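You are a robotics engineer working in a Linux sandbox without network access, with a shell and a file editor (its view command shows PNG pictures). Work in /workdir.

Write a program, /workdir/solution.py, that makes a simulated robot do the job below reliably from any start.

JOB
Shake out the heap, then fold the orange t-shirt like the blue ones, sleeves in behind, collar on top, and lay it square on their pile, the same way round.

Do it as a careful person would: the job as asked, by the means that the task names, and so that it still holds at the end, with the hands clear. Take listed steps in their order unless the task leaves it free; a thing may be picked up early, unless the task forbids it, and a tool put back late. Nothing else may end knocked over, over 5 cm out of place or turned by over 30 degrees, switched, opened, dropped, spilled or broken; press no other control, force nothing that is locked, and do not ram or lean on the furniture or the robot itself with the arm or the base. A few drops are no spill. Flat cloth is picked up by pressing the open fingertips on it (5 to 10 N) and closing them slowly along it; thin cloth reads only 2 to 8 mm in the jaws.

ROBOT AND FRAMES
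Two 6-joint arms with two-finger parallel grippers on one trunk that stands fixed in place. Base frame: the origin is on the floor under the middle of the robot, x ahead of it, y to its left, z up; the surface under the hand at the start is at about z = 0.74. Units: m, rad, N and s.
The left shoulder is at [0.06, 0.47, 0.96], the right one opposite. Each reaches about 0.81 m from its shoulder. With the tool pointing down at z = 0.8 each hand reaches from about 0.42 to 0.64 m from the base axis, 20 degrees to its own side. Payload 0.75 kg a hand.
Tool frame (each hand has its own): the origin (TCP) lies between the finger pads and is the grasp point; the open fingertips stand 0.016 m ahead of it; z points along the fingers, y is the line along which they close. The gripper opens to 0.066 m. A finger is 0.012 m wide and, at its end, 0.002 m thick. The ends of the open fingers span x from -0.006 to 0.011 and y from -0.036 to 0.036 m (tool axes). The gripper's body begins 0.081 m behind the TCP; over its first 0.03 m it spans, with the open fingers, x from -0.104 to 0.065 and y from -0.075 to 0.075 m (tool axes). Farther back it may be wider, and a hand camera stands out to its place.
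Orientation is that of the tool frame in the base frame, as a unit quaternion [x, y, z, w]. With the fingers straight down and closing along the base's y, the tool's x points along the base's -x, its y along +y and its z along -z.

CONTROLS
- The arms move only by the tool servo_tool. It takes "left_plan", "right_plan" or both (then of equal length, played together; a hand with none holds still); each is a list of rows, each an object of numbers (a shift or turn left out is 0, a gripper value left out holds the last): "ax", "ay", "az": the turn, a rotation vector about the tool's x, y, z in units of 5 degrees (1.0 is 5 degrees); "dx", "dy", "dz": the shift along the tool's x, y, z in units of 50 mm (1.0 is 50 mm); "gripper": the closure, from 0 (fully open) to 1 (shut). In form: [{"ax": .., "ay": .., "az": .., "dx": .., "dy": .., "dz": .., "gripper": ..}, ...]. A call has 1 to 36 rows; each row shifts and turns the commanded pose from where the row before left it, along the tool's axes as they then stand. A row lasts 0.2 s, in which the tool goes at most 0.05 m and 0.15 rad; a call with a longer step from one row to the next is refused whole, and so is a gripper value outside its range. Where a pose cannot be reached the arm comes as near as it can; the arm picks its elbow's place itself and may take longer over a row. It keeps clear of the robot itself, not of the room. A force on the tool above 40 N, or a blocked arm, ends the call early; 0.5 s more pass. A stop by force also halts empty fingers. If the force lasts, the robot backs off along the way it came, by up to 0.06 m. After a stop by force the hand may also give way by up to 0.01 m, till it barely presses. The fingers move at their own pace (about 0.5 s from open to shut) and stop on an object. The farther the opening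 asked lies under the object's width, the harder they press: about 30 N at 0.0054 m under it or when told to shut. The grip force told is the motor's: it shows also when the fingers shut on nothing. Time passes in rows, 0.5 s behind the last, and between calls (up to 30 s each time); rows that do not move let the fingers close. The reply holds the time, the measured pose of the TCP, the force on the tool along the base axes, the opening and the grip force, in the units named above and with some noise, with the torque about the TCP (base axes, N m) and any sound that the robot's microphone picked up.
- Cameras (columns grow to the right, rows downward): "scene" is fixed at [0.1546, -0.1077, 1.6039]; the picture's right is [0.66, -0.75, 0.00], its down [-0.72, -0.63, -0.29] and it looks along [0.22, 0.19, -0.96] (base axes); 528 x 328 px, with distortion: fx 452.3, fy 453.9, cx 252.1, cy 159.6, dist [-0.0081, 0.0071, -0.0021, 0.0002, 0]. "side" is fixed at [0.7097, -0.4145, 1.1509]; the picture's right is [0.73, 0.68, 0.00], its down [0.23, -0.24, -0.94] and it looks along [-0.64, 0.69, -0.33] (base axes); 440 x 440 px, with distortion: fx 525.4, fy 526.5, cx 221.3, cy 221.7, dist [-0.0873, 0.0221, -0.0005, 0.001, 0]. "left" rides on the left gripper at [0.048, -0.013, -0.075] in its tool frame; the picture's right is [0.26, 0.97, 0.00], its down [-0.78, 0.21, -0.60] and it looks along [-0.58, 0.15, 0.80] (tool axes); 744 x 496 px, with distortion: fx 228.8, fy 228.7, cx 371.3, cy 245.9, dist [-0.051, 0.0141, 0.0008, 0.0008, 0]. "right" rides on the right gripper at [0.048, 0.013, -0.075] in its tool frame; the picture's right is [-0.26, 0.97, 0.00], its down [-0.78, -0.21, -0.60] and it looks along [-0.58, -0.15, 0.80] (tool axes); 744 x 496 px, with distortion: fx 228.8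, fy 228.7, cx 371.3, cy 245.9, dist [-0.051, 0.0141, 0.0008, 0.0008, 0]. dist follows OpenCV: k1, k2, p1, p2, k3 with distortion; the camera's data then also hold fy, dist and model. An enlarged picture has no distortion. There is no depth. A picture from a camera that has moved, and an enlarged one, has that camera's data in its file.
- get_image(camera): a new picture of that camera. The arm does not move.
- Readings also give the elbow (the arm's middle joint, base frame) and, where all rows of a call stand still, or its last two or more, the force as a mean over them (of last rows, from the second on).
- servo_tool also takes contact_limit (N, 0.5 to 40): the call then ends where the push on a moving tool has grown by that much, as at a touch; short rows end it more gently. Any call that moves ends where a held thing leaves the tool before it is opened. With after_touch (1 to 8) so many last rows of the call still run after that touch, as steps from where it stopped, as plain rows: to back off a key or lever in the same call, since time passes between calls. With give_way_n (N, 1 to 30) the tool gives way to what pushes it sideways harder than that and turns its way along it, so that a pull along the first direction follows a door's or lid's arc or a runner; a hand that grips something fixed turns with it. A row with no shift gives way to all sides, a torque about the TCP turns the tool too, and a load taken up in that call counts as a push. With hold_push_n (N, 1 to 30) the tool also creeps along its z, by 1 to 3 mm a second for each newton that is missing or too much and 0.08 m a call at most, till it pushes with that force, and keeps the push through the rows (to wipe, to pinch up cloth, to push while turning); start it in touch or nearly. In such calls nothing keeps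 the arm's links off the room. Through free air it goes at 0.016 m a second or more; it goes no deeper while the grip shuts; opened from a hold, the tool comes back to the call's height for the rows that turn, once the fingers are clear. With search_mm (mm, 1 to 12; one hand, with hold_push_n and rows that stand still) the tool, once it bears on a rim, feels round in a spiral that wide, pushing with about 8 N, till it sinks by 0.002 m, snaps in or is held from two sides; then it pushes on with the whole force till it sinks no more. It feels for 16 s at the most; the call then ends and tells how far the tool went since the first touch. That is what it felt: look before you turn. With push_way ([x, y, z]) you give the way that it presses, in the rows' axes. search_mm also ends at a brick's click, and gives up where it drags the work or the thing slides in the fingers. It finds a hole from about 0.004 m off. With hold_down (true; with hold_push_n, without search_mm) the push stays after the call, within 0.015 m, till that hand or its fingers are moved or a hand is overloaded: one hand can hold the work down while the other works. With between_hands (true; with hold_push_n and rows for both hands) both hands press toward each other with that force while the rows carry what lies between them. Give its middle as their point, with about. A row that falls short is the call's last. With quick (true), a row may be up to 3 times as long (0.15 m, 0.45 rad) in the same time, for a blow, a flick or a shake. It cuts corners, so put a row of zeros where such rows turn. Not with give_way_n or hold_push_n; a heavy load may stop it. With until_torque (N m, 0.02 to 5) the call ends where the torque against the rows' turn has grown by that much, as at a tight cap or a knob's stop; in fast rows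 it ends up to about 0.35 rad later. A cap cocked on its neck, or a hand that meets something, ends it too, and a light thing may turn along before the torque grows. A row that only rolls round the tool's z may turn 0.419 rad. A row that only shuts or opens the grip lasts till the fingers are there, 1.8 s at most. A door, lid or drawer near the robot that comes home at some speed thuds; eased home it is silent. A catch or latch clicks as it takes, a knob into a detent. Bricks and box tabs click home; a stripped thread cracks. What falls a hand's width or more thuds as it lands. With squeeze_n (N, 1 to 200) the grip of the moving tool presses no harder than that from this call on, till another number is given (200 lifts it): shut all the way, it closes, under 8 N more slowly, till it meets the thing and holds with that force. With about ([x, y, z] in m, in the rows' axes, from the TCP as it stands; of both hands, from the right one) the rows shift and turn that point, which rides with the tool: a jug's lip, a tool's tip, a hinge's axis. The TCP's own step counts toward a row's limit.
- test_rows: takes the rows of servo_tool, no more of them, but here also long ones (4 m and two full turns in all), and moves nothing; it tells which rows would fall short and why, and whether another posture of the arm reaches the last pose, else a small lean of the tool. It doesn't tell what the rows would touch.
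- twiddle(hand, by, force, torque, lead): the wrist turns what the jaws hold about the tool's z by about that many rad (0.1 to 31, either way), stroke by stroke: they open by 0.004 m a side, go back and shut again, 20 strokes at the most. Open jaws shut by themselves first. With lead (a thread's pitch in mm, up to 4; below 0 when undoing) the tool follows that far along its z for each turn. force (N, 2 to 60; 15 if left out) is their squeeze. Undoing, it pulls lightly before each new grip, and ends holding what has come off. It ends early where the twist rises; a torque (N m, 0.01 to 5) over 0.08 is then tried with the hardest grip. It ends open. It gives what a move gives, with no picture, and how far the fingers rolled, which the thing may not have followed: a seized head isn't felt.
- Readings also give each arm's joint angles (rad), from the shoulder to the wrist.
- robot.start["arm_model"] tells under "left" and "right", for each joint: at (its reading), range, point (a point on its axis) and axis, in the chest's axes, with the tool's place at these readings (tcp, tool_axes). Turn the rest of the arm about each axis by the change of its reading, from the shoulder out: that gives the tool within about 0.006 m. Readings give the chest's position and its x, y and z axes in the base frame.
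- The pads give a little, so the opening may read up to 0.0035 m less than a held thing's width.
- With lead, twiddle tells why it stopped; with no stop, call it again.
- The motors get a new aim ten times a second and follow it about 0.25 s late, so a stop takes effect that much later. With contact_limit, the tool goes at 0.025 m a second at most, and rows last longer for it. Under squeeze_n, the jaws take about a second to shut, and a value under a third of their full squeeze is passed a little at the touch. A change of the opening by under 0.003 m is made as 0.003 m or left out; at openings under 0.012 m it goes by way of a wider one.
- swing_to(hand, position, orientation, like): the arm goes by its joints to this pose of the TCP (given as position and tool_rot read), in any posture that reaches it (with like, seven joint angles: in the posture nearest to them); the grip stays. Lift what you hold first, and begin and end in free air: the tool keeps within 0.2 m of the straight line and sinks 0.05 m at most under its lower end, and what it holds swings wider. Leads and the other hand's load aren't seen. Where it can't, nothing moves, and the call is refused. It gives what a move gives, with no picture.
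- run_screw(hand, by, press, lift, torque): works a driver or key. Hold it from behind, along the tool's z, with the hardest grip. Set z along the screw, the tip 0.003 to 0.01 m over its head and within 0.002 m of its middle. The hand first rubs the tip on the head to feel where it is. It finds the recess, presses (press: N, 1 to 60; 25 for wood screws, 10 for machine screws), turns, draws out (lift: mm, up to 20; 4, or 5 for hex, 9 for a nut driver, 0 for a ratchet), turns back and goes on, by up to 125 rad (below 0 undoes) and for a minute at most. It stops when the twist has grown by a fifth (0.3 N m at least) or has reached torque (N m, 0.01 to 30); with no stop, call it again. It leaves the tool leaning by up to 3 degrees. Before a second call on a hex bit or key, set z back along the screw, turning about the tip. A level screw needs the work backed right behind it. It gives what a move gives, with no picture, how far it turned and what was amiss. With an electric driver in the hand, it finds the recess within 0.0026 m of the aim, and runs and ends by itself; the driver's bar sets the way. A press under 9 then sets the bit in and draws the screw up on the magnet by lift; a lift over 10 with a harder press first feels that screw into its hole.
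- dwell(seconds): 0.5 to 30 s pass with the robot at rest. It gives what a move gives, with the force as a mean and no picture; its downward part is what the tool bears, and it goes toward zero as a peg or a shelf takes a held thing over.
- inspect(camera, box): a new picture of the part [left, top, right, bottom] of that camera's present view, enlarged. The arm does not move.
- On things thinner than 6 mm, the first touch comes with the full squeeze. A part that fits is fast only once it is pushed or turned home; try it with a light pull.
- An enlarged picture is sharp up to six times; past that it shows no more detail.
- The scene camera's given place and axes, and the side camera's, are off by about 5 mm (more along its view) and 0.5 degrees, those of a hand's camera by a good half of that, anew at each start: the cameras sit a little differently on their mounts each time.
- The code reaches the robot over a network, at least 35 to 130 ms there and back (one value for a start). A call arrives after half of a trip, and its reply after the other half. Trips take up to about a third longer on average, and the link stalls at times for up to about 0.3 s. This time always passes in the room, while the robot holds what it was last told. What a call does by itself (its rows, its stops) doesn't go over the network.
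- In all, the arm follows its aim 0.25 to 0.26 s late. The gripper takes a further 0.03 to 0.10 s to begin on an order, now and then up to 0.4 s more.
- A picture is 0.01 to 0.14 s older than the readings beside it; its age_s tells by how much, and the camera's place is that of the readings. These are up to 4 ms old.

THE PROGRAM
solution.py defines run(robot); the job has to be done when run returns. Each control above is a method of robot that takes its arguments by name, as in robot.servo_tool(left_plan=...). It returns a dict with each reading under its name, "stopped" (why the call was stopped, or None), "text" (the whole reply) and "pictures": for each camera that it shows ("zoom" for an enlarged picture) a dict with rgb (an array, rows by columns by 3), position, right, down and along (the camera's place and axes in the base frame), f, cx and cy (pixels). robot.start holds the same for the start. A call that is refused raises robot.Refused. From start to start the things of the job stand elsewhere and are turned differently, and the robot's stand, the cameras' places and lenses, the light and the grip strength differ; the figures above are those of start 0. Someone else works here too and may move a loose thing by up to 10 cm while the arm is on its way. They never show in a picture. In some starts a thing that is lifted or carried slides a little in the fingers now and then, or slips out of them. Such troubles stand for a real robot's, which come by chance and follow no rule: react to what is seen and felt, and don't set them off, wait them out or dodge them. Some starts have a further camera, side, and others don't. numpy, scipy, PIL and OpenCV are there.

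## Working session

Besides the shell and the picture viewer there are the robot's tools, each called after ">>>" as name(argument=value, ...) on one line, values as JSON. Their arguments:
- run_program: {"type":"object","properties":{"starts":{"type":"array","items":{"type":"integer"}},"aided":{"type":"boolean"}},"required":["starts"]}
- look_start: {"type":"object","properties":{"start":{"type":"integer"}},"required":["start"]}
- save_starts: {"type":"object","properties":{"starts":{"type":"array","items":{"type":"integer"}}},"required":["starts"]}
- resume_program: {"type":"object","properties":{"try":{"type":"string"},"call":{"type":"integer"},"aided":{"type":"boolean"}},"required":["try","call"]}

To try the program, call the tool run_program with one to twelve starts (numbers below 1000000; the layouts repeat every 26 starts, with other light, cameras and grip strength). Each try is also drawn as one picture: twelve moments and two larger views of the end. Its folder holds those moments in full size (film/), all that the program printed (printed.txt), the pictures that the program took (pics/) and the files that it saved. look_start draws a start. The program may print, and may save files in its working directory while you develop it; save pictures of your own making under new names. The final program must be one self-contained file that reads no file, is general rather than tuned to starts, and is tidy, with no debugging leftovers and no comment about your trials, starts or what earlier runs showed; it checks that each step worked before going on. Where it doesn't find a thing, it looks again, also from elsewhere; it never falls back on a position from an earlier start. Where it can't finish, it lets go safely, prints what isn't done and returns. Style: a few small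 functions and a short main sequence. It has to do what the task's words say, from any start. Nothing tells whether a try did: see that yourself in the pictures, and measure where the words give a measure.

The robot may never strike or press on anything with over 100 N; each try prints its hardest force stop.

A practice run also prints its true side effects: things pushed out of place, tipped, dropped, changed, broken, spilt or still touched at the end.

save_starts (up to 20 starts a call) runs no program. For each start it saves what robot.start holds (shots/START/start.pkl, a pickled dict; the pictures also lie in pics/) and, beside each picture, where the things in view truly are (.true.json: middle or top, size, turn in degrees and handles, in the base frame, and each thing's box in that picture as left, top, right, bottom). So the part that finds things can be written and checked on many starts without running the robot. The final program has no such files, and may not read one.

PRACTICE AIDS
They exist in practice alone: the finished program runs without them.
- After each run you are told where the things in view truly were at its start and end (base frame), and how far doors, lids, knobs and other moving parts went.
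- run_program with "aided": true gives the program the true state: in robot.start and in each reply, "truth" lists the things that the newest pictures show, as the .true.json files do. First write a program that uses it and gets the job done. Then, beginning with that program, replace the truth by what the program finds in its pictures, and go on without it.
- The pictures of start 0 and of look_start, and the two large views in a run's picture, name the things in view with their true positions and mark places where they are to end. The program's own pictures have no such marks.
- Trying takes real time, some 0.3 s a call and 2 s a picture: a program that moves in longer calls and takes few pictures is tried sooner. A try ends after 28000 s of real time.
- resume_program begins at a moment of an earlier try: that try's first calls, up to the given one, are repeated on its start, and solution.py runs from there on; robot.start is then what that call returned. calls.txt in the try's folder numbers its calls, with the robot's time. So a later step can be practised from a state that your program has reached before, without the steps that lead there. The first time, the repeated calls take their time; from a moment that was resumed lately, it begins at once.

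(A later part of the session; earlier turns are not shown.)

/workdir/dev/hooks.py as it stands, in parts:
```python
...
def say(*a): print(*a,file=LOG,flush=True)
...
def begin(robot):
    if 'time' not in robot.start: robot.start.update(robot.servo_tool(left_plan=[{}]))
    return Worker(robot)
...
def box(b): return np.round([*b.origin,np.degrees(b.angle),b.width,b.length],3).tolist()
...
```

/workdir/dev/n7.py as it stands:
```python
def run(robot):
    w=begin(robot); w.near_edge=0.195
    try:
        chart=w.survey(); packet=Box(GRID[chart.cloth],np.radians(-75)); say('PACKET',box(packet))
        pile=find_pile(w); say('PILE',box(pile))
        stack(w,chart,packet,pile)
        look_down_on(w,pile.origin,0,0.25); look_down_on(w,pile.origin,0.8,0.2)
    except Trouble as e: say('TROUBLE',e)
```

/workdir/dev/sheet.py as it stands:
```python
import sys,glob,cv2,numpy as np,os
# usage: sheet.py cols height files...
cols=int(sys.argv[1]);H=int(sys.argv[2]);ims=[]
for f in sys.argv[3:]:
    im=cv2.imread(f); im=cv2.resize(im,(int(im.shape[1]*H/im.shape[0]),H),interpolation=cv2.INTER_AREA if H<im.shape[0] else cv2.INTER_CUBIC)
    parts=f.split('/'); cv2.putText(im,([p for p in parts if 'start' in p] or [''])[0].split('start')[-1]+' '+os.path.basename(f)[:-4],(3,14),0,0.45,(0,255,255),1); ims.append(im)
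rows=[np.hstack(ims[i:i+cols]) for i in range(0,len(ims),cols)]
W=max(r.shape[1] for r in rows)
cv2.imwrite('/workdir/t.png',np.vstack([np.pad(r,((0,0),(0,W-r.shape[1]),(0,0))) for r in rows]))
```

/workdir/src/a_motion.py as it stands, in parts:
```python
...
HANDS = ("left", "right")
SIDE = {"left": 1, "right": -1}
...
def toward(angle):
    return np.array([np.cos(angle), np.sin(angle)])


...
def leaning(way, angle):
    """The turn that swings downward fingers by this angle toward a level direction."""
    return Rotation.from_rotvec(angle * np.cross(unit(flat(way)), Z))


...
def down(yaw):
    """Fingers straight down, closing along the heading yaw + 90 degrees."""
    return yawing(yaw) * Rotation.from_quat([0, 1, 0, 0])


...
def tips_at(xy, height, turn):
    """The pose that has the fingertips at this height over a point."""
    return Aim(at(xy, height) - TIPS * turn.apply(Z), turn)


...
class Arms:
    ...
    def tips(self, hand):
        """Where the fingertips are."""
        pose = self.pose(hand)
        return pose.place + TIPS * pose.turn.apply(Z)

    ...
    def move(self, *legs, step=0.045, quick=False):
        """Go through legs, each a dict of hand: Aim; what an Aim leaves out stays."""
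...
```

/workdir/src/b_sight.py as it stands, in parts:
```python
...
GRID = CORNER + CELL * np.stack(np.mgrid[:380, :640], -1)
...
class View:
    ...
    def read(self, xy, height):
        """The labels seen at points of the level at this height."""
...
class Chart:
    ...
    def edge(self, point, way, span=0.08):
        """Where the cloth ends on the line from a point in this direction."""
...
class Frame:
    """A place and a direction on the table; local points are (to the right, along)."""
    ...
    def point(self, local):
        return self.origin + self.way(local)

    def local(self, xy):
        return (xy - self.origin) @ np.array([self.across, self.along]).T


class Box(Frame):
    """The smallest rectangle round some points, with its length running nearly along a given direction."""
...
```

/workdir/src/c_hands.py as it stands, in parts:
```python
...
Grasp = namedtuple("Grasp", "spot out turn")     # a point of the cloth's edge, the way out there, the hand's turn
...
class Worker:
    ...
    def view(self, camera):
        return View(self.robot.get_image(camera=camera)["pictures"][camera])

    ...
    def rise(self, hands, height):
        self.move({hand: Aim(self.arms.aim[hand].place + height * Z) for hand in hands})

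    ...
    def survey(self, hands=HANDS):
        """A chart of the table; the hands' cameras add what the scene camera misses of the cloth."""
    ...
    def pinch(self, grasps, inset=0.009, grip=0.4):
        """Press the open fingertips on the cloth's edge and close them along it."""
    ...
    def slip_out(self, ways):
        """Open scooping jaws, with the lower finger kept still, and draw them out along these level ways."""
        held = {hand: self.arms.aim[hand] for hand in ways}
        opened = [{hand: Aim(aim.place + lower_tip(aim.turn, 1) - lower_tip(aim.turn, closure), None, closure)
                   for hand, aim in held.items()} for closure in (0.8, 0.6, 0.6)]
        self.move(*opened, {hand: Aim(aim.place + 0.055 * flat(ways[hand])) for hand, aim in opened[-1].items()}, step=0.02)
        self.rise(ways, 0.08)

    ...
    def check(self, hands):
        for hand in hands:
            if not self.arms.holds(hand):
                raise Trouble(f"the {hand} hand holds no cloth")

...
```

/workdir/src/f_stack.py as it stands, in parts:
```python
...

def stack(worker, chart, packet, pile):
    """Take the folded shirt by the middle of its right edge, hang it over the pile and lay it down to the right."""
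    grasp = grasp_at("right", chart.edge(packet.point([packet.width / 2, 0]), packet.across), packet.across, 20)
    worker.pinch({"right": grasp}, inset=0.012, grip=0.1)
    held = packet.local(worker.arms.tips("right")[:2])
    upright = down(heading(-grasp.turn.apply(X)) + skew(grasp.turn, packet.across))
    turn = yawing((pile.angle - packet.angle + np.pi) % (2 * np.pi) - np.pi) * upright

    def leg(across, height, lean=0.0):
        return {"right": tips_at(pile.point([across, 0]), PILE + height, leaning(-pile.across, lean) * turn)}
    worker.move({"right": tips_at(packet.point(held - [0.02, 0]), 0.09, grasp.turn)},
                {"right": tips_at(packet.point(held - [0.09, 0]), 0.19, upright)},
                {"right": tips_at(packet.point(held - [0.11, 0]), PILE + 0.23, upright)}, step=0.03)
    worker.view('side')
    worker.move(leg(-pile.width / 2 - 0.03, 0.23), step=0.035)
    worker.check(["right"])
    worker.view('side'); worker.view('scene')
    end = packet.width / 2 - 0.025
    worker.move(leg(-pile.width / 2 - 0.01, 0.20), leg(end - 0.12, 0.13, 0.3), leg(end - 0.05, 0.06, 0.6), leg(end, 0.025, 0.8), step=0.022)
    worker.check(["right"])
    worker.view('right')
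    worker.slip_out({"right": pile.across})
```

```bash
cd /workdir; ls runs/036*; cat runs/036*/log.txt | cut -c1-260; cat runs/036*/calls.txt | cut -c1-100 | tail -50
```

```text
calls.txt
chart_003.png
chart_017.png
chart_022.png
chart_033.png
chart_041.png
chart_046.png
film
film.png
log.txt
pics
printed.txt
solution.py
1 [retire<survey] t=64.3 l:[0.441, 0.362, 1.152] e=[1, 2, 2] o=65.9 F=[-8.8, 1.4, -6.3] 
  survey: area 0.090 print True blind 0 cam {'left': [2.4, 0.4, 0.0], 'right': [0.0, 0.0, 0.0]} real 4
flank 0.776
4 [pinch<take_flank] t=66.5 l:[0.486, 0.007, 0.878] e=[-6, -2, 4] o=40.2 F=[-9.6, 8.0, 0.5] r:[0.268, -0.205, 0.893] e=[4, 2, 7] o=40.2 F=[1.7, 1.2, 3.0] 
5 [pinch<take_flank] t=67.7 l:[0.498, -0.004, 0.797] e=[1, 1, 3] o=40.2 F=[-8.6, 8.4, 3.0] r:[0.271, -0.203, 0.807] e=[6, 4, 6] o=40.2 F=[2.0, 1.5, 1.9] 
  edge shift left 9 spot [ 0.519 -0.036] lean 36 off 0
  edge shift right 3 spot [ 0.265 -0.218] lean 0 off 0
8 [pinch<take_flank] t=69.3 l:[0.52, -0.031, 0.764] e=[7, -3, 15] o=40.2 F=[-10.7, 10.4, 8.1] r:[0.267, -0.208, 0.757] e=[9, 5, 11] o=39.4 F=[-4.3, -5.2, 22.0] 
9 [shut<pinch] t=71.3 l:[0.518, -0.034, 0.764] e=[5, -6, 10] o=2.3 F=[3.4, -2.6, 3.5] r:[0.267, -0.207, 0.757] e=[8, 7, 7] o=2.7 F=[-0.3, -0.3, 6.0] 
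10 [rise<take_flank] t=72.3 l:[0.51, -0.031, 0.819] e=[-3, -2, -15] o=2.3 F=[6.7, -5.5, -5.4] r:[0.26, -0.215, 0.825] e=[1, -2, -5] o=2.3 F=[-1.0, -1.5, -4.2] 
11 [spread<run] t=75.4 l:[0.434, 0.076, 1.23] e=[-2, -9, -8] o=2.3 F=[-0.4, -0.5, -4.6] r:[0.484, -0.183, 1.184] e=[0, 8, -5] o=2.3 F=[10.7, 8.2, 8.3] 
12 [stretch<spread] t=76.3 l:[0.432, 0.089, 1.236] e=[-1, -8, -4] o=2.3 F=[8.3, -10.7, 12.0] r:[0.488, -0.195, 1.182] e=[2, 8, -5] o=2.3 F=[14.4, 10.5, 10.8] 
13 [stretch<spread] t=77.3 l:[0.429, 0.101, 1.238] e=[-2, -10, -4] o=2.3 F=[9.6, -11.0, 10.7] r:[0.49, -0.206, 1.18] e=[1, 9, -5] o=2.3 F=[14.0, 8.2, 11.5] 
14 [stretch<spread] t=78.0 l:[0.426, 0.111, 1.241] e=[-3, -12, -4] o=2.3 F=[10.5, -12.2, 9.6] r:[0.489, -0.214, 1.179] e=[-2, 14, -4] o=2.3 F=[13.3, 10.3, 9.9] 
15 [shake<spread] t=80.2 l:[0.422, 0.114, 1.247] e=[-6, -9, 2] o=2.3 F=[-8.3, 6.3, -11.3] r:[0.485, -0.217, 1.185] e=[-6, 12, 2] o=2.3 F=[-12.7, -3.3, -11.2] 
16 [spread<run] t=87.8 l:[0.252, 0.078, 0.766] e=[7, -1, 1] o=2.3 F=[5.7, -9.3, -3.0] r:[0.354, -0.234, 0.764] e=[4, 7, -1] o=2.3 F=[5.3, 7.0, -4.6] 
width 0.33291068549394515
[ 0.47027217 -0.24119596] 103.91143698438205 0.7295597484276729
  profile 1 [149, 154, 156, 154, 153, 156, 211, 231, 203, 148]
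  profile -1 [50, 57, 121, 124, 132, 137, 138, 143, 103, 5]
18 [turn_over<fold_near_side] t=90.3 l:[0.362, 0.102, 0.778] e=[0, -3, 6] o=2.3 F=[-7.4, 6.3, 2.8] r:[0.425, -0.208, 0.775] e=[-1, 8, 3] o=2.3 F=[-9.9, -4.3, 2.3] 
19 [brush_off<fold_near_side] t=91.5 l:[0.362, 0.102, 0.776] e=[0, -2, 5] o=26.1 F=[-7.2, 6.7, 2.9] r:[0.426, -0.21, 0.775] e=[0, 6, 3] o=26.1 F=[-9.0, -5.7, 2.2] 
20 [brush_off<fold_near_side] t=93.2 l:[0.397, 0.113, 0.843] e=[-4, -2, -8] o=26.1 F=[0.4, 0.2, -5.2] r:[0.461, -0.202, 0.84] e=[-3, 5, -11] o=26.1 F=[-0.9, -0.4, -4.8] 
21 [retire<survey] t=94.8 l:[0.446, 0.358, 1.146] e=[6, -2, -4] o=65.9 F=[0.6, 0.0, -4.1] r:[0.444, -0.359, 1.142] e=[4, 1, -8] o=65.9 F=[-0.9, 0.0, -4.2] 
  survey: area 0.105 print False blind 0 cam {'left': [2.4, 0.4, 0.0], 'right': [0.0, 0.0, 0.0]} real 155
[ 0.46467193 -0.24000066] 103.08495160640922 0.8490566037735849
  profile 1 [149, 155, 157, 155, 153, 157, 210, 230, 201, 137]
  profile -1 [86, 84, 90, 89, 92, 93, 91, 95, 99, 99]
23 [pinch<fold_far_side] t=96.5 l:[0.583, 0.122, 0.884] e=[-3, -7, 4] o=40.2 F=[-11.7, 6.3, -1.1] r:[0.597, -0.222, 0.883] e=[0, 4, 1] o=40.2 F=[-16.3, -5.1, -0.6] 
24 [pinch<fold_far_side] t=97.7 l:[0.595, 0.116, 0.802] e=[1, -3, 5] o=40.2 F=[-11.2, 6.5, 1.8] r:[0.603, -0.21, 0.808] e=[6, 6, 9] o=40.2 F=[1.9, -0.3, 2.8] 
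  edge shift left 0 spot [0.62  0.105] lean 27 off 0
  edge shift right 11 spot [ 0.606 -0.189] lean 24 off 10
27 [pinch<fold_far_side] t=99.4 l:[0.613, 0.102, 0.763] e=[7, -5, 14] o=40.2 F=[-12.3, 8.7, 7.3] r:[0.606, -0.196, 0.757] e=[6, 4, 12] o=40.2 F=[-13.9, -7.2, 8.8] 
28 [shut<pinch] t=100.9 l:[0.611, 0.1, 0.763] e=[5, -7, 9] o=2.7 F=[5.7, -2.1, 1.9] r:[0.606, -0.192, 0.758] e=[6, 8, 7] o=3.1 F=[-7.6, -3.4, 5.0] 
29 [turn_over<fold_far_side] t=103.1 l:[0.406, 0.048, 0.78] e=[7, -2, 9] o=2.7 F=[1.3, -2.1, 2.5] r:[0.506, -0.212, 0.772] e=[6, 4, 1] o=3.1 F=[7.1, 3.0, -2.5] 
30 [brush_off<fold_far_side] t=104.0 l:[0.405, 0.05, 0.777] e=[6, -1, 6] o=26.5 F=[-1.7, 2.0, 1.7] r:[0.506, -0.212, 0.771] e=[6, 4, 1] o=26.1 F=[6.7, 2.3, -0.7] 
31 [brush_off<fold_far_side] t=105.8 l:[0.362, 0.042, 0.844] e=[2, 1, -6] o=26.5 F=[4.6, -4.3, -3.1] r:[0.466, -0.222, 0.848] e=[4, 4, -3] o=26.1 F=[8.2, 2.0, -3.2] 
32 [retire<survey] t=107.5 l:[0.44, 0.357, 1.154] e=[0, -3, 4] o=65.5 F=[-8.3, 0.5, -5.8] r:[0.439, -0.357, 1.151] e=[-1, 3, 1] o=65.9 F=[-9.5, -0.8, -6.3] 
  survey: area 0.076 print False blind 0 cam {'left': [2.4, 0.4, 0.0], 'right': [0.0, 0.0, 0.0]} real 209
  profile 1 [96, 99, 105, 111, 112, 109, 105, 108, 108, 102]
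  profile -1 [67, 69, 75, 79, 85, 88, 86, 89, 91, 94]
STRIP [0.43, -0.033, 105.422, 0.203, 0.417]
34 [pinch<fold_across] t=109.7 l:[0.458, 0.152, 0.891] e=[0, -1, 5] o=39.8 F=[-9.0, 7.6, -1.1] r:[0.286, 0.095, 0.885] e=[-6, -1, -1] o=40.2 F=[-5.7, -16.0, -2.4] 
35 [pinch<fold_across] t=110.8 l:[0.464, 0.148, 0.811] e=[5, -5, 10] o=39.8 F=[1.2, -1.7, 3.3] r:[0.292, 0.103, 0.807] e=[-3, 3, 5] o=40.2 F=[0.1, 1.4, 3.2] 
  edge shift left -6 spot [0.465 0.165] lean 0 off 0
  edge shift right 1 spot [0.29  0.118] lean 12 off 0
38 [pinch<fold_across] t=112.5 l:[0.459, 0.15, 0.759] e=[9, -4, 17] o=39.8 F=[-3.4, 5.1, 11.4] r:[0.301, 0.11, 0.759] e=[-1, 5, 11] o=40.2 F=[-6.0, -14.9, 10.3] 
39 [shut<pinch] t=114.6 l:[0.457, 0.147, 0.759] e=[7, -7, 12] o=2.7 F=[-2.6, 0.1, 6.1] r:[0.306, 0.109, 0.759] e=[4, 4, 6] o=6.2 F=[3.7, 9.7, 5.7] 
40 [fold_across<run] t=117.1 l:[0.455, 0.166, 0.97] e=[0, -4, 4] o=2.7 F=[-9.5, 7.3, -2.8] r:[0.294, 0.128, 0.944] e=[-3, 2, -21] o=3.5 F=[2.7, 7.7, -2.7] 
hem -0.01600000000000014 top 0.16899776482997172
42 [fold_across<run] t=120.4 l:[0.506, -0.012, 0.784] e=[1, -1, 3] o=2.7 F=[-12.3, 12.9, 3.1] r:[0.35, -0.047, 0.788] e=[3, 6, 7] o=3.1 F=[0.9, 3.0, 3.2] 
43 [brush_off<fold_across] t=126.0 l:[0.507, -0.014, 0.785] e=[2, -3, 4] o=26.5 F=[-2.5, 2.3, 2.1] r:[0.35, -0.049, 0.785] e=[3, 5, 5] o=26.1 F=[-0.6, -1.1, 2.7] 
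44 [brush_off<fold_across] t=127.7 l:[0.516, -0.048, 0.844] e=[0, 1, -17] o=26.5 F=[-0.8, 2.0, -4.1] r:[0.356, -0.09, 0.851] e=[-1, 2, -9] o=26.1 F=[1.8, 4.9, -4.1] 
45 [retire<survey] t=129.8 l:[0.445, 0.357, 1.146] e=[5, -3, -4] o=65.5 F=[0.7, -1.6, -3.8] r:[0.441, -0.358, 1.148] e=[1, 2, -2] o=65.9 F=[-9.2, -0.9, -5.3] 
  survey: area 0.044 print True blind 0 cam {'left': [2.4, 0.4, 0.0], 'right': [0.0, 0.0, 0.0]} real 323
PACKET [0.44, 0.038, 288.435, 0.238, 0.211]
47 [look_down_on<run] t=131.3 r:[0.42, -0.126, 0.948] e=[0, 5, 9] o=65.9 F=[1.4, 0.5, 2.6] 
48 [look_down_on<run] t=132.0 r:[0.421, -0.126, 0.946] e=[1, 5, 7] o=65.9 F=[2.9, -0.3, 3.7] 
42 63.3 s servo_tool
43 64.3 s servo_tool
44 64.3 s get_image
45 64.4 s get_image
46 66.5 s servo_tool
47 67.7 s servo_tool
48 67.7 s get_image
49 67.8 s get_image
50 69.3 s servo_tool
51 71.3 s servo_tool
52 72.3 s servo_tool
53 75.4 s servo_tool
54 76.3 s servo_tool
55 77.3 s servo_tool
56 78.0 s servo_tool
57 80.2 s servo_tool
58 87.8 s servo_tool
59 87.8 s get_image
60 90.3 s servo_tool
61 91.5 s servo_tool
62 93.2 s servo_tool
63 94.8 s servo_tool
64 94.8 s get_image
65 96.5 s servo_tool
66 97.7 s servo_tool
67 97.8 s get_image
68 97.9 s get_image
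69 99.4 s servo_tool
70 100.9 s servo_tool
71 103.1 s servo_tool
72 104.0 s servo_tool
73 105.8 s servo_tool
74 107.5 s servo_tool
75 107.6 s get_image
76 109.7 s servo_tool
77 110.8 s servo_tool
78 110.9 s get_image
79 111.0 s get_image
80 112.5 s servo_tool
81 114.6 s servo_tool
82 117.1 s servo_tool
83 117.2 s get_image
84 120.4 s servo_tool
85 126.0 s servo_tool
86 127.7 s servo_tool
87 129.8 s servo_tool
88 129.8 s get_image
89 131.3 s servo_tool
90 132.0 s servo_tool
91 132.1 s get_image
```

```bash
cd /workdir; ls runs/036_start0/pics runs/036_start0/film; cat runs/036_start0/printed.txt; python3 dev/sheet.py 3 400 start0/pics/000_scene.png runs/036_start0/pics/*scene.png | tail -1; cp t.png t1.png; ./zoom 450 3 $(ls runs/036_start0/pics/*.png | tail -6)
```

```text
runs/036_start0/film:
00_62s.png
01_64s.png
02_77s.png
03_88s.png
04_88s.png
05_95s.png
06_101s.png
07_108s.png
08_115s.png
09_117s.png
10_130s.png
11_132s.png

runs/036_start0/pics:
055_scene.json
055_scene.png
056_left.json
056_left.png
059_left.json
059_left.png
060_right.json
060_right.png
073_scene.json
073_scene.png
079_scene.json
079_scene.png
082_left.json
082_left.png
083_right.json
083_right.png
092_scene.json
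092_scene.png
095_left.json
095_left.png
096_right.json
096_right.png
101_scene.json
101_scene.png
107_scene.json
107_scene.png
110_right.json
110_right.png
```

View /workdir/t1.png

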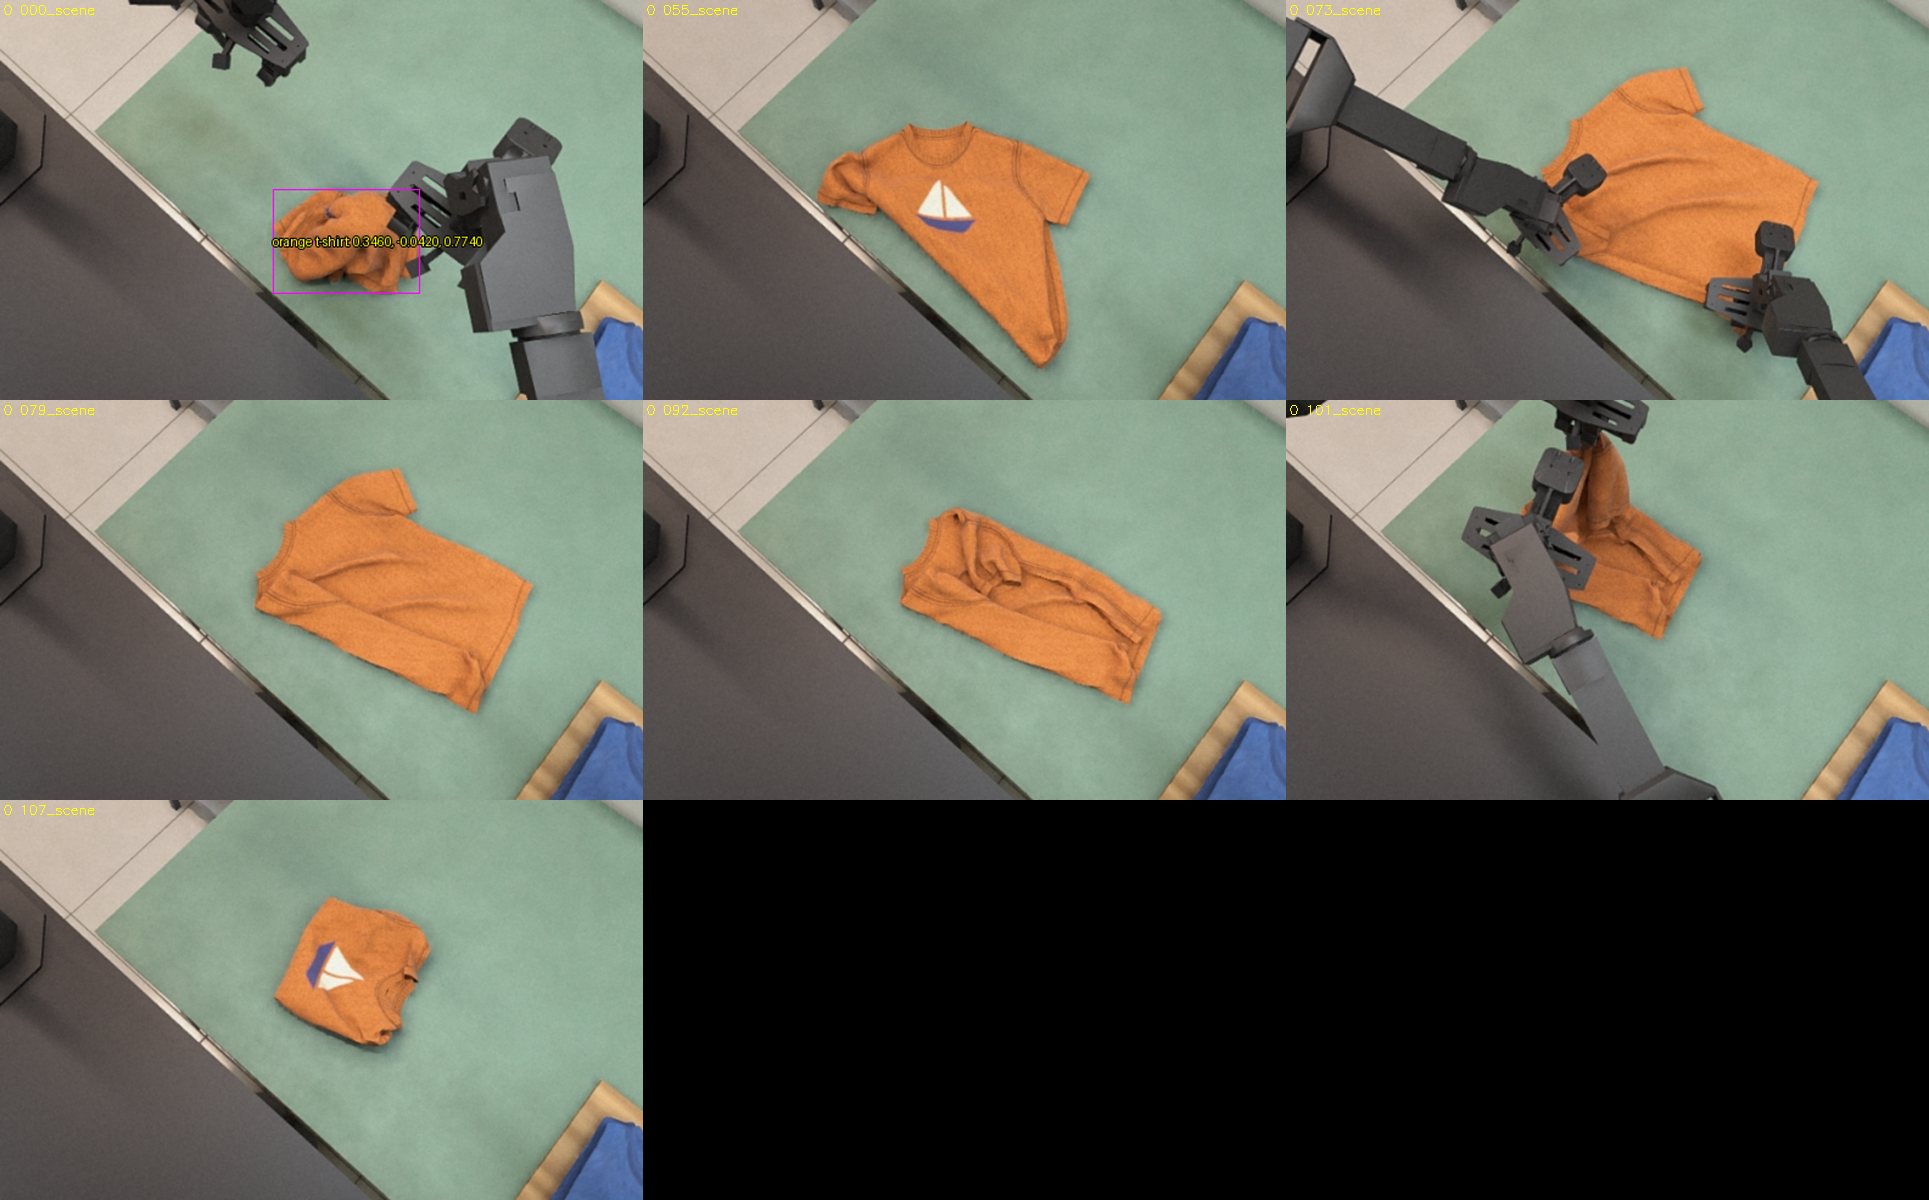

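View /workdir/t.png

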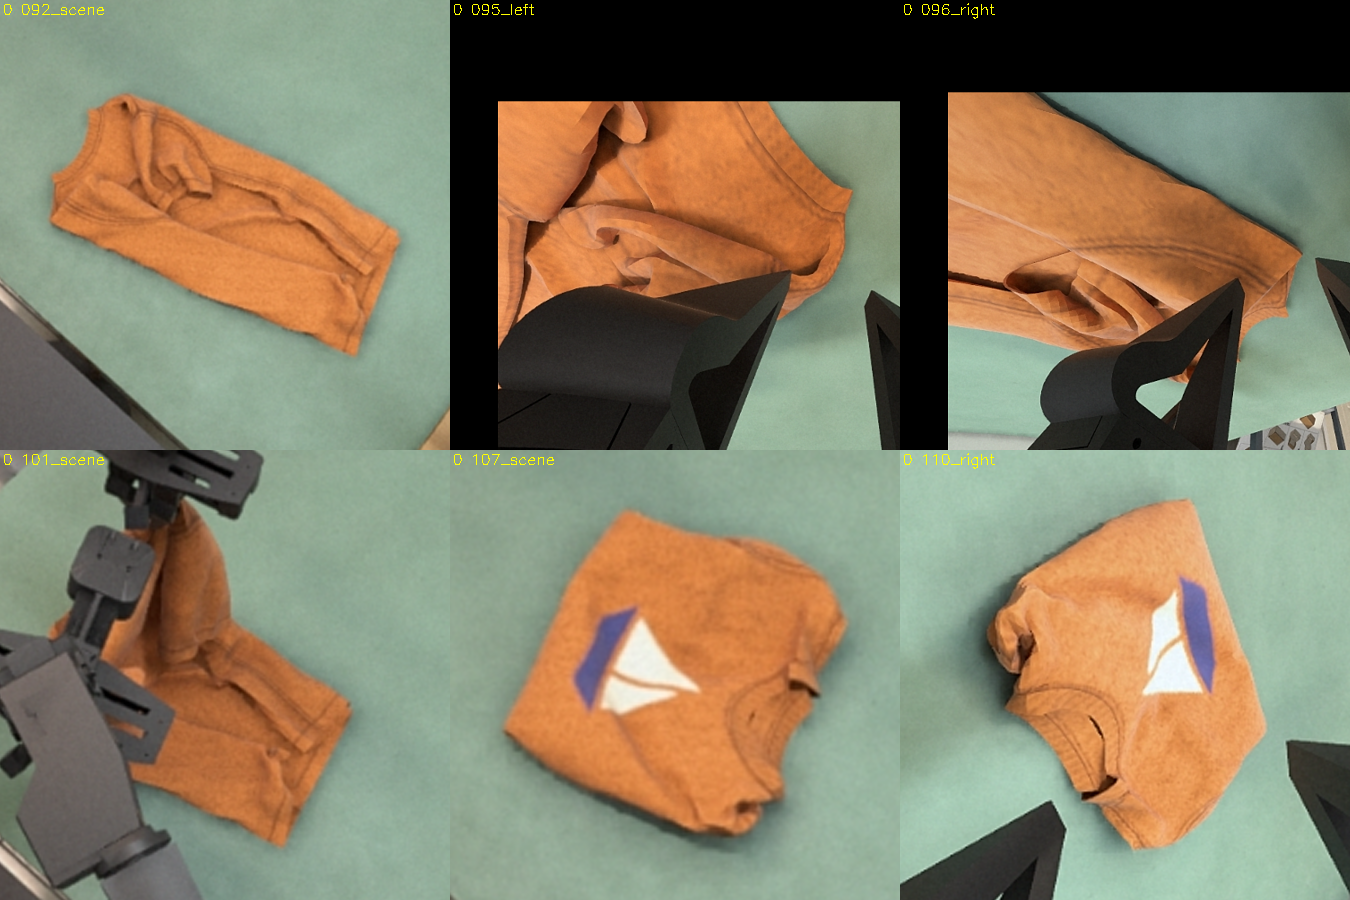

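```bash
cd /workdir; python3 - <<'E'
s=open('src/f_stack.py').read()
s=s[:s.index('def stack(')]+'''def stack(worker, chart, packet, pile):
    """Take the folded shirt by the middle of its right edge, swing it round and draw it over the pile."""
    spot = chart.edge(packet.point([packet.width / 2, 0]), packet.across)
    worker.pinch({"right": Grasp(spot, packet.across, down(packet.angle))}, inset=0.012, grip=0.1)
    first = pile.local(worker.arms.tips("right")[:2])
    brink = -pile.width / 2 - 0.06

    def leg(local, height, share=1.0, lean=1.0):
        turn = down(packet.angle + share * (pile.angle - packet.angle))
        return {"right": tips_at(pile.point(local), height, leaning(-turn.apply(-Y), 0.98 * lean) * turn)}
    def way(a, b):
        return [first[0] + a * (brink - first[0]), first[1] * (1 - b)]
    worker.move(leg(way(0, -0.1), 0.05, 0, 0.1), leg(way(0.2, -0.1), 0.07, 0.35, 0.3), step=0.022)
    worker.view('side'); worker.view('scene')
    worker.move(leg(way(0.45, 0.3), 0.07, 0.75, 0.6), leg(way(0.7, 0.9), 0.07, 1, 0.9), step=0.022)
    worker.view('side'); worker.view('scene')
    worker.move(leg(way(1, 1), 0.075), step=0.022)
    worker.view('side'); worker.view('scene')
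    end = packet.width / 2 - 0.025
    worker.move(leg([-pile.width / 2, 0], 0.12), leg([0, 0], 0.14), leg([end - 0.05, 0], 0.11), leg([end, 0], 0.076), step=0.022)
    worker.check(["right"])
    worker.view('right')
    worker.slip_out({"right": pile.across})
'''
open('src/f_stack.py','w').write(s)
E
./mk dev/n7.py
```

```text
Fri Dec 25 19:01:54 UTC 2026
```

>>> resume_program(try="036_start0", call=87)

```text
start 0: the program ran to its end; ended at 163 s after 39 calls; force stops 0; side effects: none; picture: runs/038_start0/film.png
truly, at the start (base frame, m): orange t-shirt middle [0.346, -0.042, 0.774], its own corners (two of the hem, then the upper outer ends) [[0.277, -0.037, 0.742], [0.333, -0.042, 0.741], [0.367, -0.138, 0.741], [0.293, 0.044, 0.745]], the middle of its top edge [0.437, -0.055, 0.742], 21% lying open
truly, at the end (base frame, m): orange t-shirt middle [0.402, -0.461, 0.793], its own corners (two of the hem, then the upper outer ends) [[0.423, -0.338, 0.749], [0.459, -0.404, 0.797], [0.453, -0.553, 0.818], [0.37, -0.355, 0.761]], the middle of its top edge [0.495, -0.481, 0.791], 32% lying open; folded blue t-shirt middle [0.413, -0.508, 0.779], turned -89.0 degrees; folded blue t-shirt middle [0.423, -0.504, 0.758], turned -91.0 degrees; pile board middle [0.418, -0.503, 0.744], turned -90.0 degrees
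```

```bash
cd /workdir; ./show 9 3 400
```

```text
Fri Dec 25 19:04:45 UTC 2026
runs/038_start0 126 163.3 s get_image
1 [retire<survey] t=130.7 l:[0.44, 0.358, 1.156] e=[0, -2, 6] o=65.5 
  survey: area 0.044 print True blind 0 cam {'left': [0.0, 0.0, 0.0], 'right': [0.0, 0.0, 0.0]} real 3
PACKET [0.44, 0.038, -71.565, 0.238, 0.211]
3 [look_down_on<find_pile] t=132.2 r:[0.417, -0.46, 1.116] e=[4, 4, 3] o=65.9 
4 [look_down_on<find_pile] t=133.0 r:[0.416, -0.46, 1.116] e=[4, 3, 3] o=65.9 
7 [look_down_on<find_pile] t=134.4 r:[0.399, -0.671, 1.046] e=[2, 2, -1] o=65.9 
8 [look_down_on<find_pile] t=135.1 r:[0.4, -0.669, 1.046] e=[3, 3, -1] o=65.9 
10 [look_down_on<find_pile] t=136.6 r:[0.396, -0.394, 1.06] e=[-1, 3, 2] o=65.9 
11 [look_down_on<find_pile] t=137.4 r:[0.397, -0.396, 1.061] e=[0, 1, 3] o=65.9 
13 [look_down_on<find_pile] t=138.5 r:[0.399, -0.536, 1.082] e=[2, 0, -2] o=65.9 
14 [look_down_on<find_pile] t=139.2 r:[0.399, -0.534, 1.083] e=[2, 2, 0] o=65.9 
PILE [0.405, -0.502, 0.0, 0.182, 0.218]
16 [pinch<stack] t=141.6 r:[0.338, 0.004, 0.888] e=[-3, -1, 2] o=58.9 
17 [pinch<stack] t=142.8 r:[0.342, 0.008, 0.809] e=[1, 3, 8] o=58.9 
  edge shift right 3 spot [0.33  0.002] lean 0 off 0
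19 [pinch<stack] t=144.2 r:[0.341, 0.006, 0.761] e=[3, 5, 17] o=58.5 
20 [shut<pinch] t=146.3 r:[0.341, 0.005, 0.76] e=[4, 3, 11] o=7.4 
21 [stack<run] t=148.3 r:[0.331, -0.068, 0.822] e=[-1, 1, -3] o=4.7 
24 [stack<run] t=151.0 r:[0.397, -0.254, 0.826] e=[-1, 3, 6] o=4.3 
27 [stack<run] t=152.7 r:[0.406, -0.359, 0.83] e=[1, 6, 6] o=4.3 
30 [stack<run] t=156.4 r:[0.411, -0.6, 0.828] e=[6, 10, 3] o=4.3 
32 [slip_out<stack] t=158.4 r:[0.413, -0.648, 0.838] e=[8, 9, 2] o=26.1 
33 [rise<slip_out] t=159.3 r:[0.411, -0.649, 0.908] e=[6, 8, -8] o=26.1 
34 [look_down_on<run] t=160.5 r:[0.396, -0.511, 1.006] e=[8, 5, 1] o=65.9 
35 [look_down_on<run] t=161.2 r:[0.396, -0.513, 1.006] e=[7, 2, 1] o=65.9 
37 [look_down_on<run] t=162.5 r:[0.402, -0.646, 0.889] e=[3, 6, 2] o=65.9 
38 [look_down_on<run] t=163.3 r:[0.403, -0.646, 0.889] e=[5, 6, 2] o=65.9 
```

View /workdir/t.png

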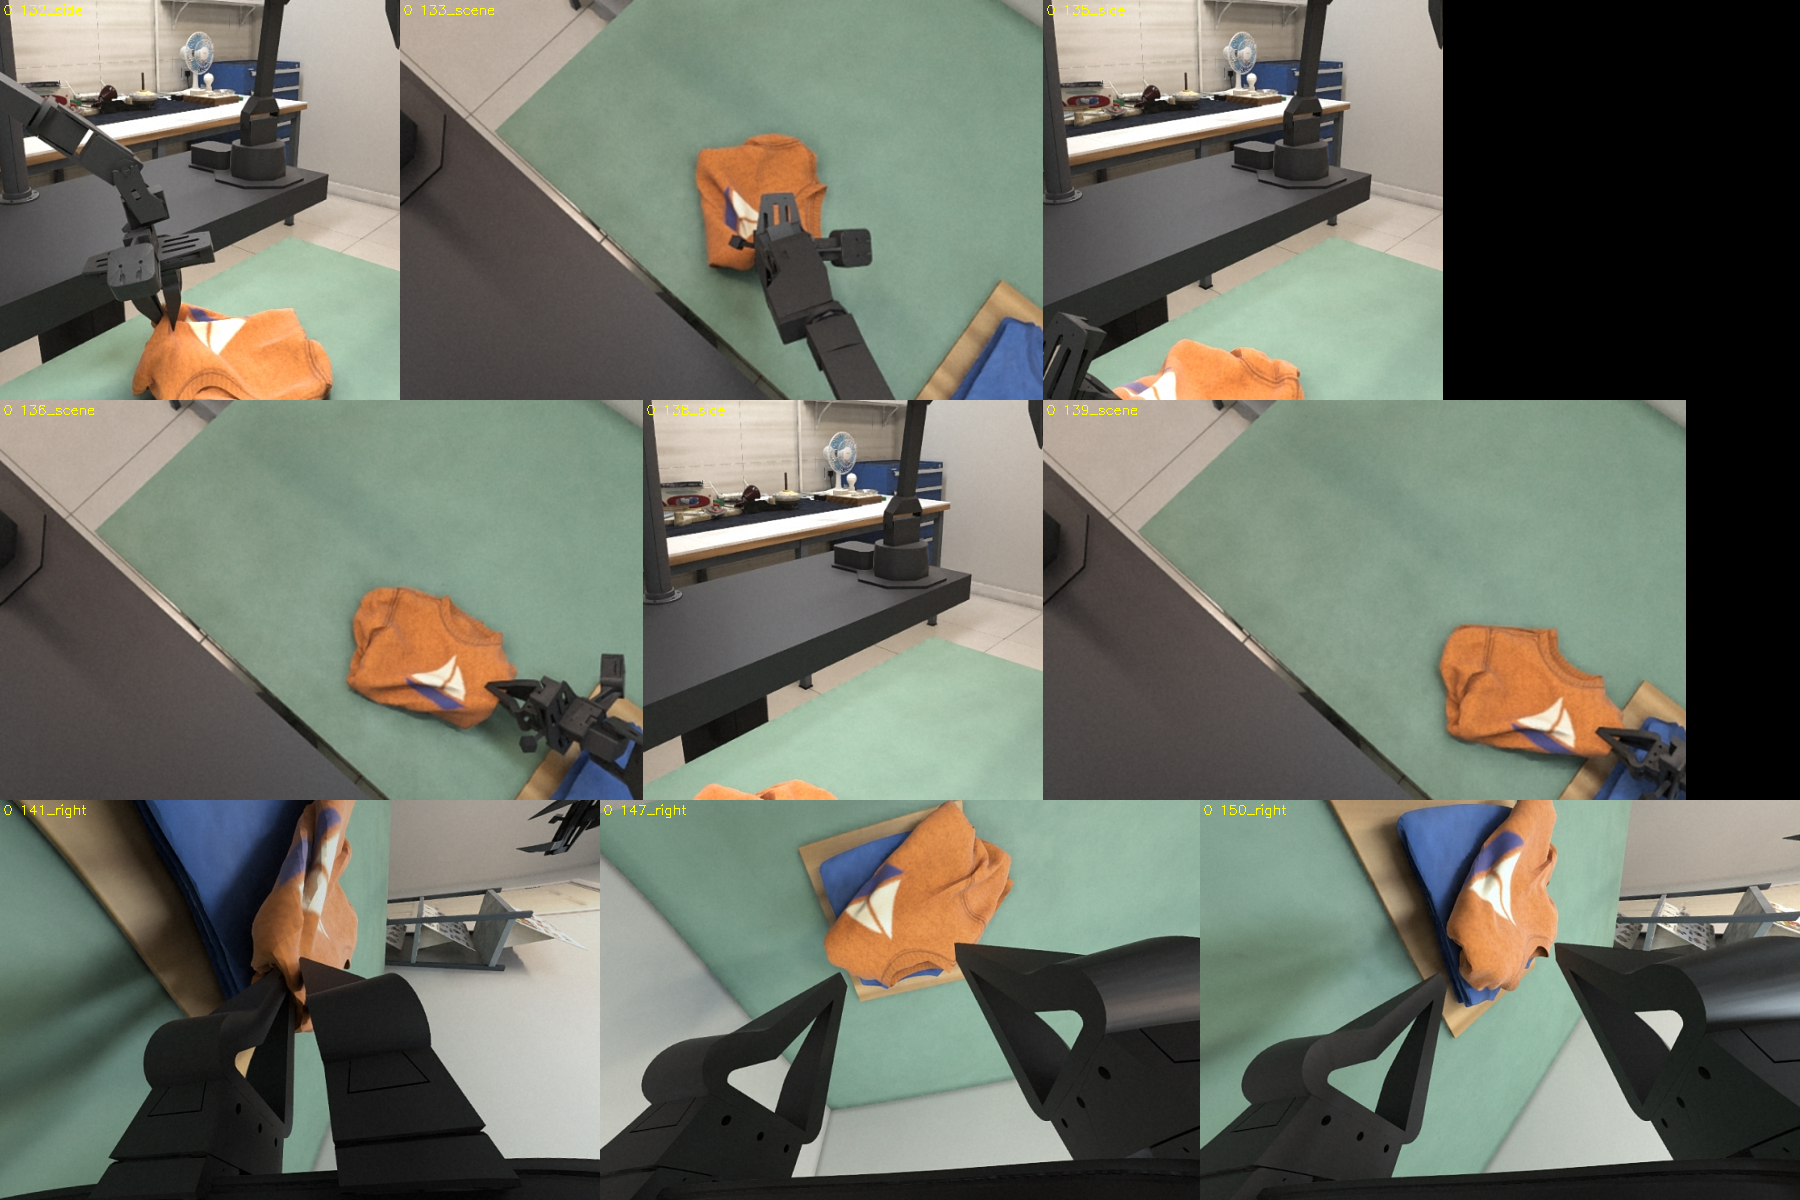

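```bash
cd /workdir; cat > dev/n8.py <<'E'
def spin(worker, packet, goal):
    """Press both hands' open fingertips on the folded shirt and turn it on the table to this frame."""
    def leg(share, height):
        middle = packet.origin + share * (goal.origin - packet.origin)
        line = np.pi / 2 + (share - 0.5) * (goal.angle - packet.angle)
        return {hand: tips_at(middle + SIDE[hand] * 0.082 * toward(line), height,
                              leaning(-SIDE[hand] * toward(line), 0.45) * down(line - np.pi * (hand == "left")))._replace(grip=0.0) for hand in HANDS}
    worker.move(leg(0, 0.12), step=0.09, quick=True)
    worker.move(leg(0, 0.04), leg(0, -0.004), step=0.025)
    worker.view('side'); worker.view('scene')
    worker.move(*[leg(share, -0.004) for share in np.linspace(0, 0.5, 8)[1:]], step=0.02)
    worker.view('side'); worker.view('scene')
    worker.move(*[leg(share, -0.004) for share in np.linspace(0.5, 1, 8)[1:]], step=0.02)
    worker.view('side'); worker.view('scene')
    worker.rise(HANDS, 0.07)
def run(robot):
    w=begin(robot); w.near_edge=0.195
    try:
        chart=w.survey(); packet=Box(GRID[chart.cloth],np.radians(-75)); say('PACKET',box(packet))
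        spin(w,packet,Frame([0.43,-0.02],0))
        chart=w.survey(); packet=Box(GRID[chart.cloth],0); say('PACKET',box(packet))
    except Trouble as e: say('TROUBLE',e)
E
./mk dev/n8.py
```

```text
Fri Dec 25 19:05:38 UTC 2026
```

>>> resume_program(try="036_start0", call=87)

```text
start 0: the program ran to its end; ended at 142 s after 15 calls; force stops 0; side effects: none; picture: runs/039_start0/film.png
truly, at the start (base frame, m): orange t-shirt middle [0.346, -0.042, 0.774], its own corners (two of the hem, then the upper outer ends) [[0.277, -0.037, 0.742], [0.333, -0.042, 0.741], [0.367, -0.138, 0.741], [0.293, 0.044, 0.745]], the middle of its top edge [0.437, -0.055, 0.742], 21% lying open
truly, at the end (base frame, m): orange t-shirt middle [0.436, -0.029, 0.755], its own corners (two of the hem, then the upper outer ends) [[0.51, -0.004, 0.749], [0.476, -0.049, 0.752], [0.475, -0.098, 0.759], [0.466, 0.04, 0.763]], the middle of its top edge [0.532, -0.052, 0.752], 29% lying open; folded blue t-shirt middle [0.413, -0.508, 0.779], turned -89.0 degrees; folded blue t-shirt middle [0.423, -0.504, 0.758], turned -91.0 degrees; pile board middle [0.418, -0.503, 0.744], turned -90.0 degrees
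```

```bash
cd /workdir; ./show 8 4 330; cat $(ls -d runs/* | tail -1)/log.txt | cut -c1-250
```

```text
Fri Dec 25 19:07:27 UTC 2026
runs/039_start0 102 141.7 s get_image
1 [retire<survey] t=130.7 l:[0.44, 0.358, 1.156] e=[0, -2, 6] o=65.5 
  survey: area 0.044 print True blind 0 cam {'left': [0.0, 0.0, 0.0], 'right': [0.0, 0.0, 0.0]} real 6
PACKET [0.44, 0.038, -71.565, 0.238, 0.211]
3 [spin<run] t=132.6 l:[0.492, 0.111, 0.882] e=[1, 0, 7] o=65.5 r:[0.382, -0.038, 0.878] e=[-5, -4, 3] o=65.9 
4 [spin<run] t=134.5 l:[0.497, 0.108, 0.766] e=[5, -2, 16] o=65.5 r:[0.39, -0.03, 0.766] e=[2, 4, 16] o=65.9 
7 [spin<run] t=136.6 l:[0.455, 0.103, 0.767] e=[20, 5, 16] o=65.1 r:[0.43, -0.073, 0.761] e=[-5, 7, 10] o=65.9 
10 [spin<run] t=138.8 l:[0.395, 0.055, 0.765] e=[17, 3, 15] o=65.5 r:[0.477, -0.084, 0.759] e=[-5, 8, 8] o=65.9 
13 [rise<spin] t=139.9 l:[0.383, 0.059, 0.815] e=[5, 7, -5] o=65.5 r:[0.475, -0.09, 0.807] e=[-7, 2, -14] o=65.9 
14 [retire<survey] t=141.7 l:[0.436, 0.361, 1.156] e=[-4, 1, 7] o=65.5 r:[0.443, -0.358, 1.146] e=[3, 2, -4] o=65.9 
  survey: area 0.043 print True blind 0 cam {'left': [0.0, 0.0, 0.0], 'right': [0.0, 0.0, 0.0]} real 66
PACKET [0.438, -0.015, -11.31, 0.236, 0.215]
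1 [retire<survey] t=130.7 l:[0.44, 0.358, 1.156] e=[0, -2, 6] o=65.5 F=[10.2, -1.8, 6.1] 
  survey: area 0.044 print True blind 0 cam {'left': [0.0, 0.0, 0.0], 'right': [0.0, 0.0, 0.0]} real 6
PACKET [0.44, 0.038, -71.565, 0.238, 0.211]
3 [spin<run] t=132.6 l:[0.492, 0.111, 0.882] e=[1, 0, 7] o=65.5 F=[-13.0, 6.9, 0.0] r:[0.382, -0.038, 0.878] e=[-5, -4, 3] o=65.9 F=[-6.1, -8.4, 0.4] 
4 [spin<run] t=134.5 l:[0.497, 0.108, 0.766] e=[5, -2, 16] o=65.5 F=[-9.0, 5.9, 7.9] r:[0.39, -0.03, 0.766] e=[2, 4, 16] o=65.9 F=[-5.6, -6.6, 12.7] 
7 [spin<run] t=136.6 l:[0.455, 0.103, 0.767] e=[20, 5, 16] o=65.1 F=[7.8, -1.3, 8.1] r:[0.43, -0.073, 0.761] e=[-5, 7, 10] o=65.9 F=[-8.1, -4.3, 6.5] 
10 [spin<run] t=138.8 l:[0.395, 0.055, 0.765] e=[17, 3, 15] o=65.5 F=[1.1, 1.2, 8.0] r:[0.477, -0.084, 0.759] e=[-5, 8, 8] o=65.9 F=[-12.8, -6.3, 6.6] 
13 [rise<spin] t=139.9 l:[0.383, 0.059, 0.815] e=[5, 7, -5] o=65.5 F=[4.1, -3.3, -3.8] r:[0.475, -0.09, 0.807] e=[-7, 2, -14] o=65.9 F=[-0.4, -1.0, -4.5] 
14 [retire<survey] t=141.7 l:[0.436, 0.361, 1.156] e=[-4, 1, 7] o=65.5 F=[-8.2, 1.3, -5.1] r:[0.443, -0.358, 1.146] e=[3, 2, -4] o=65.9 F=[0.2, -0.9, -4.6] 
  survey: area 0.043 print True blind 0 cam {'left': [0.0, 0.0, 0.0], 'right': [0.0, 0.0, 0.0]} real 66
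PACKET [0.438, -0.015, -11.31, 0.236, 0.215]
```

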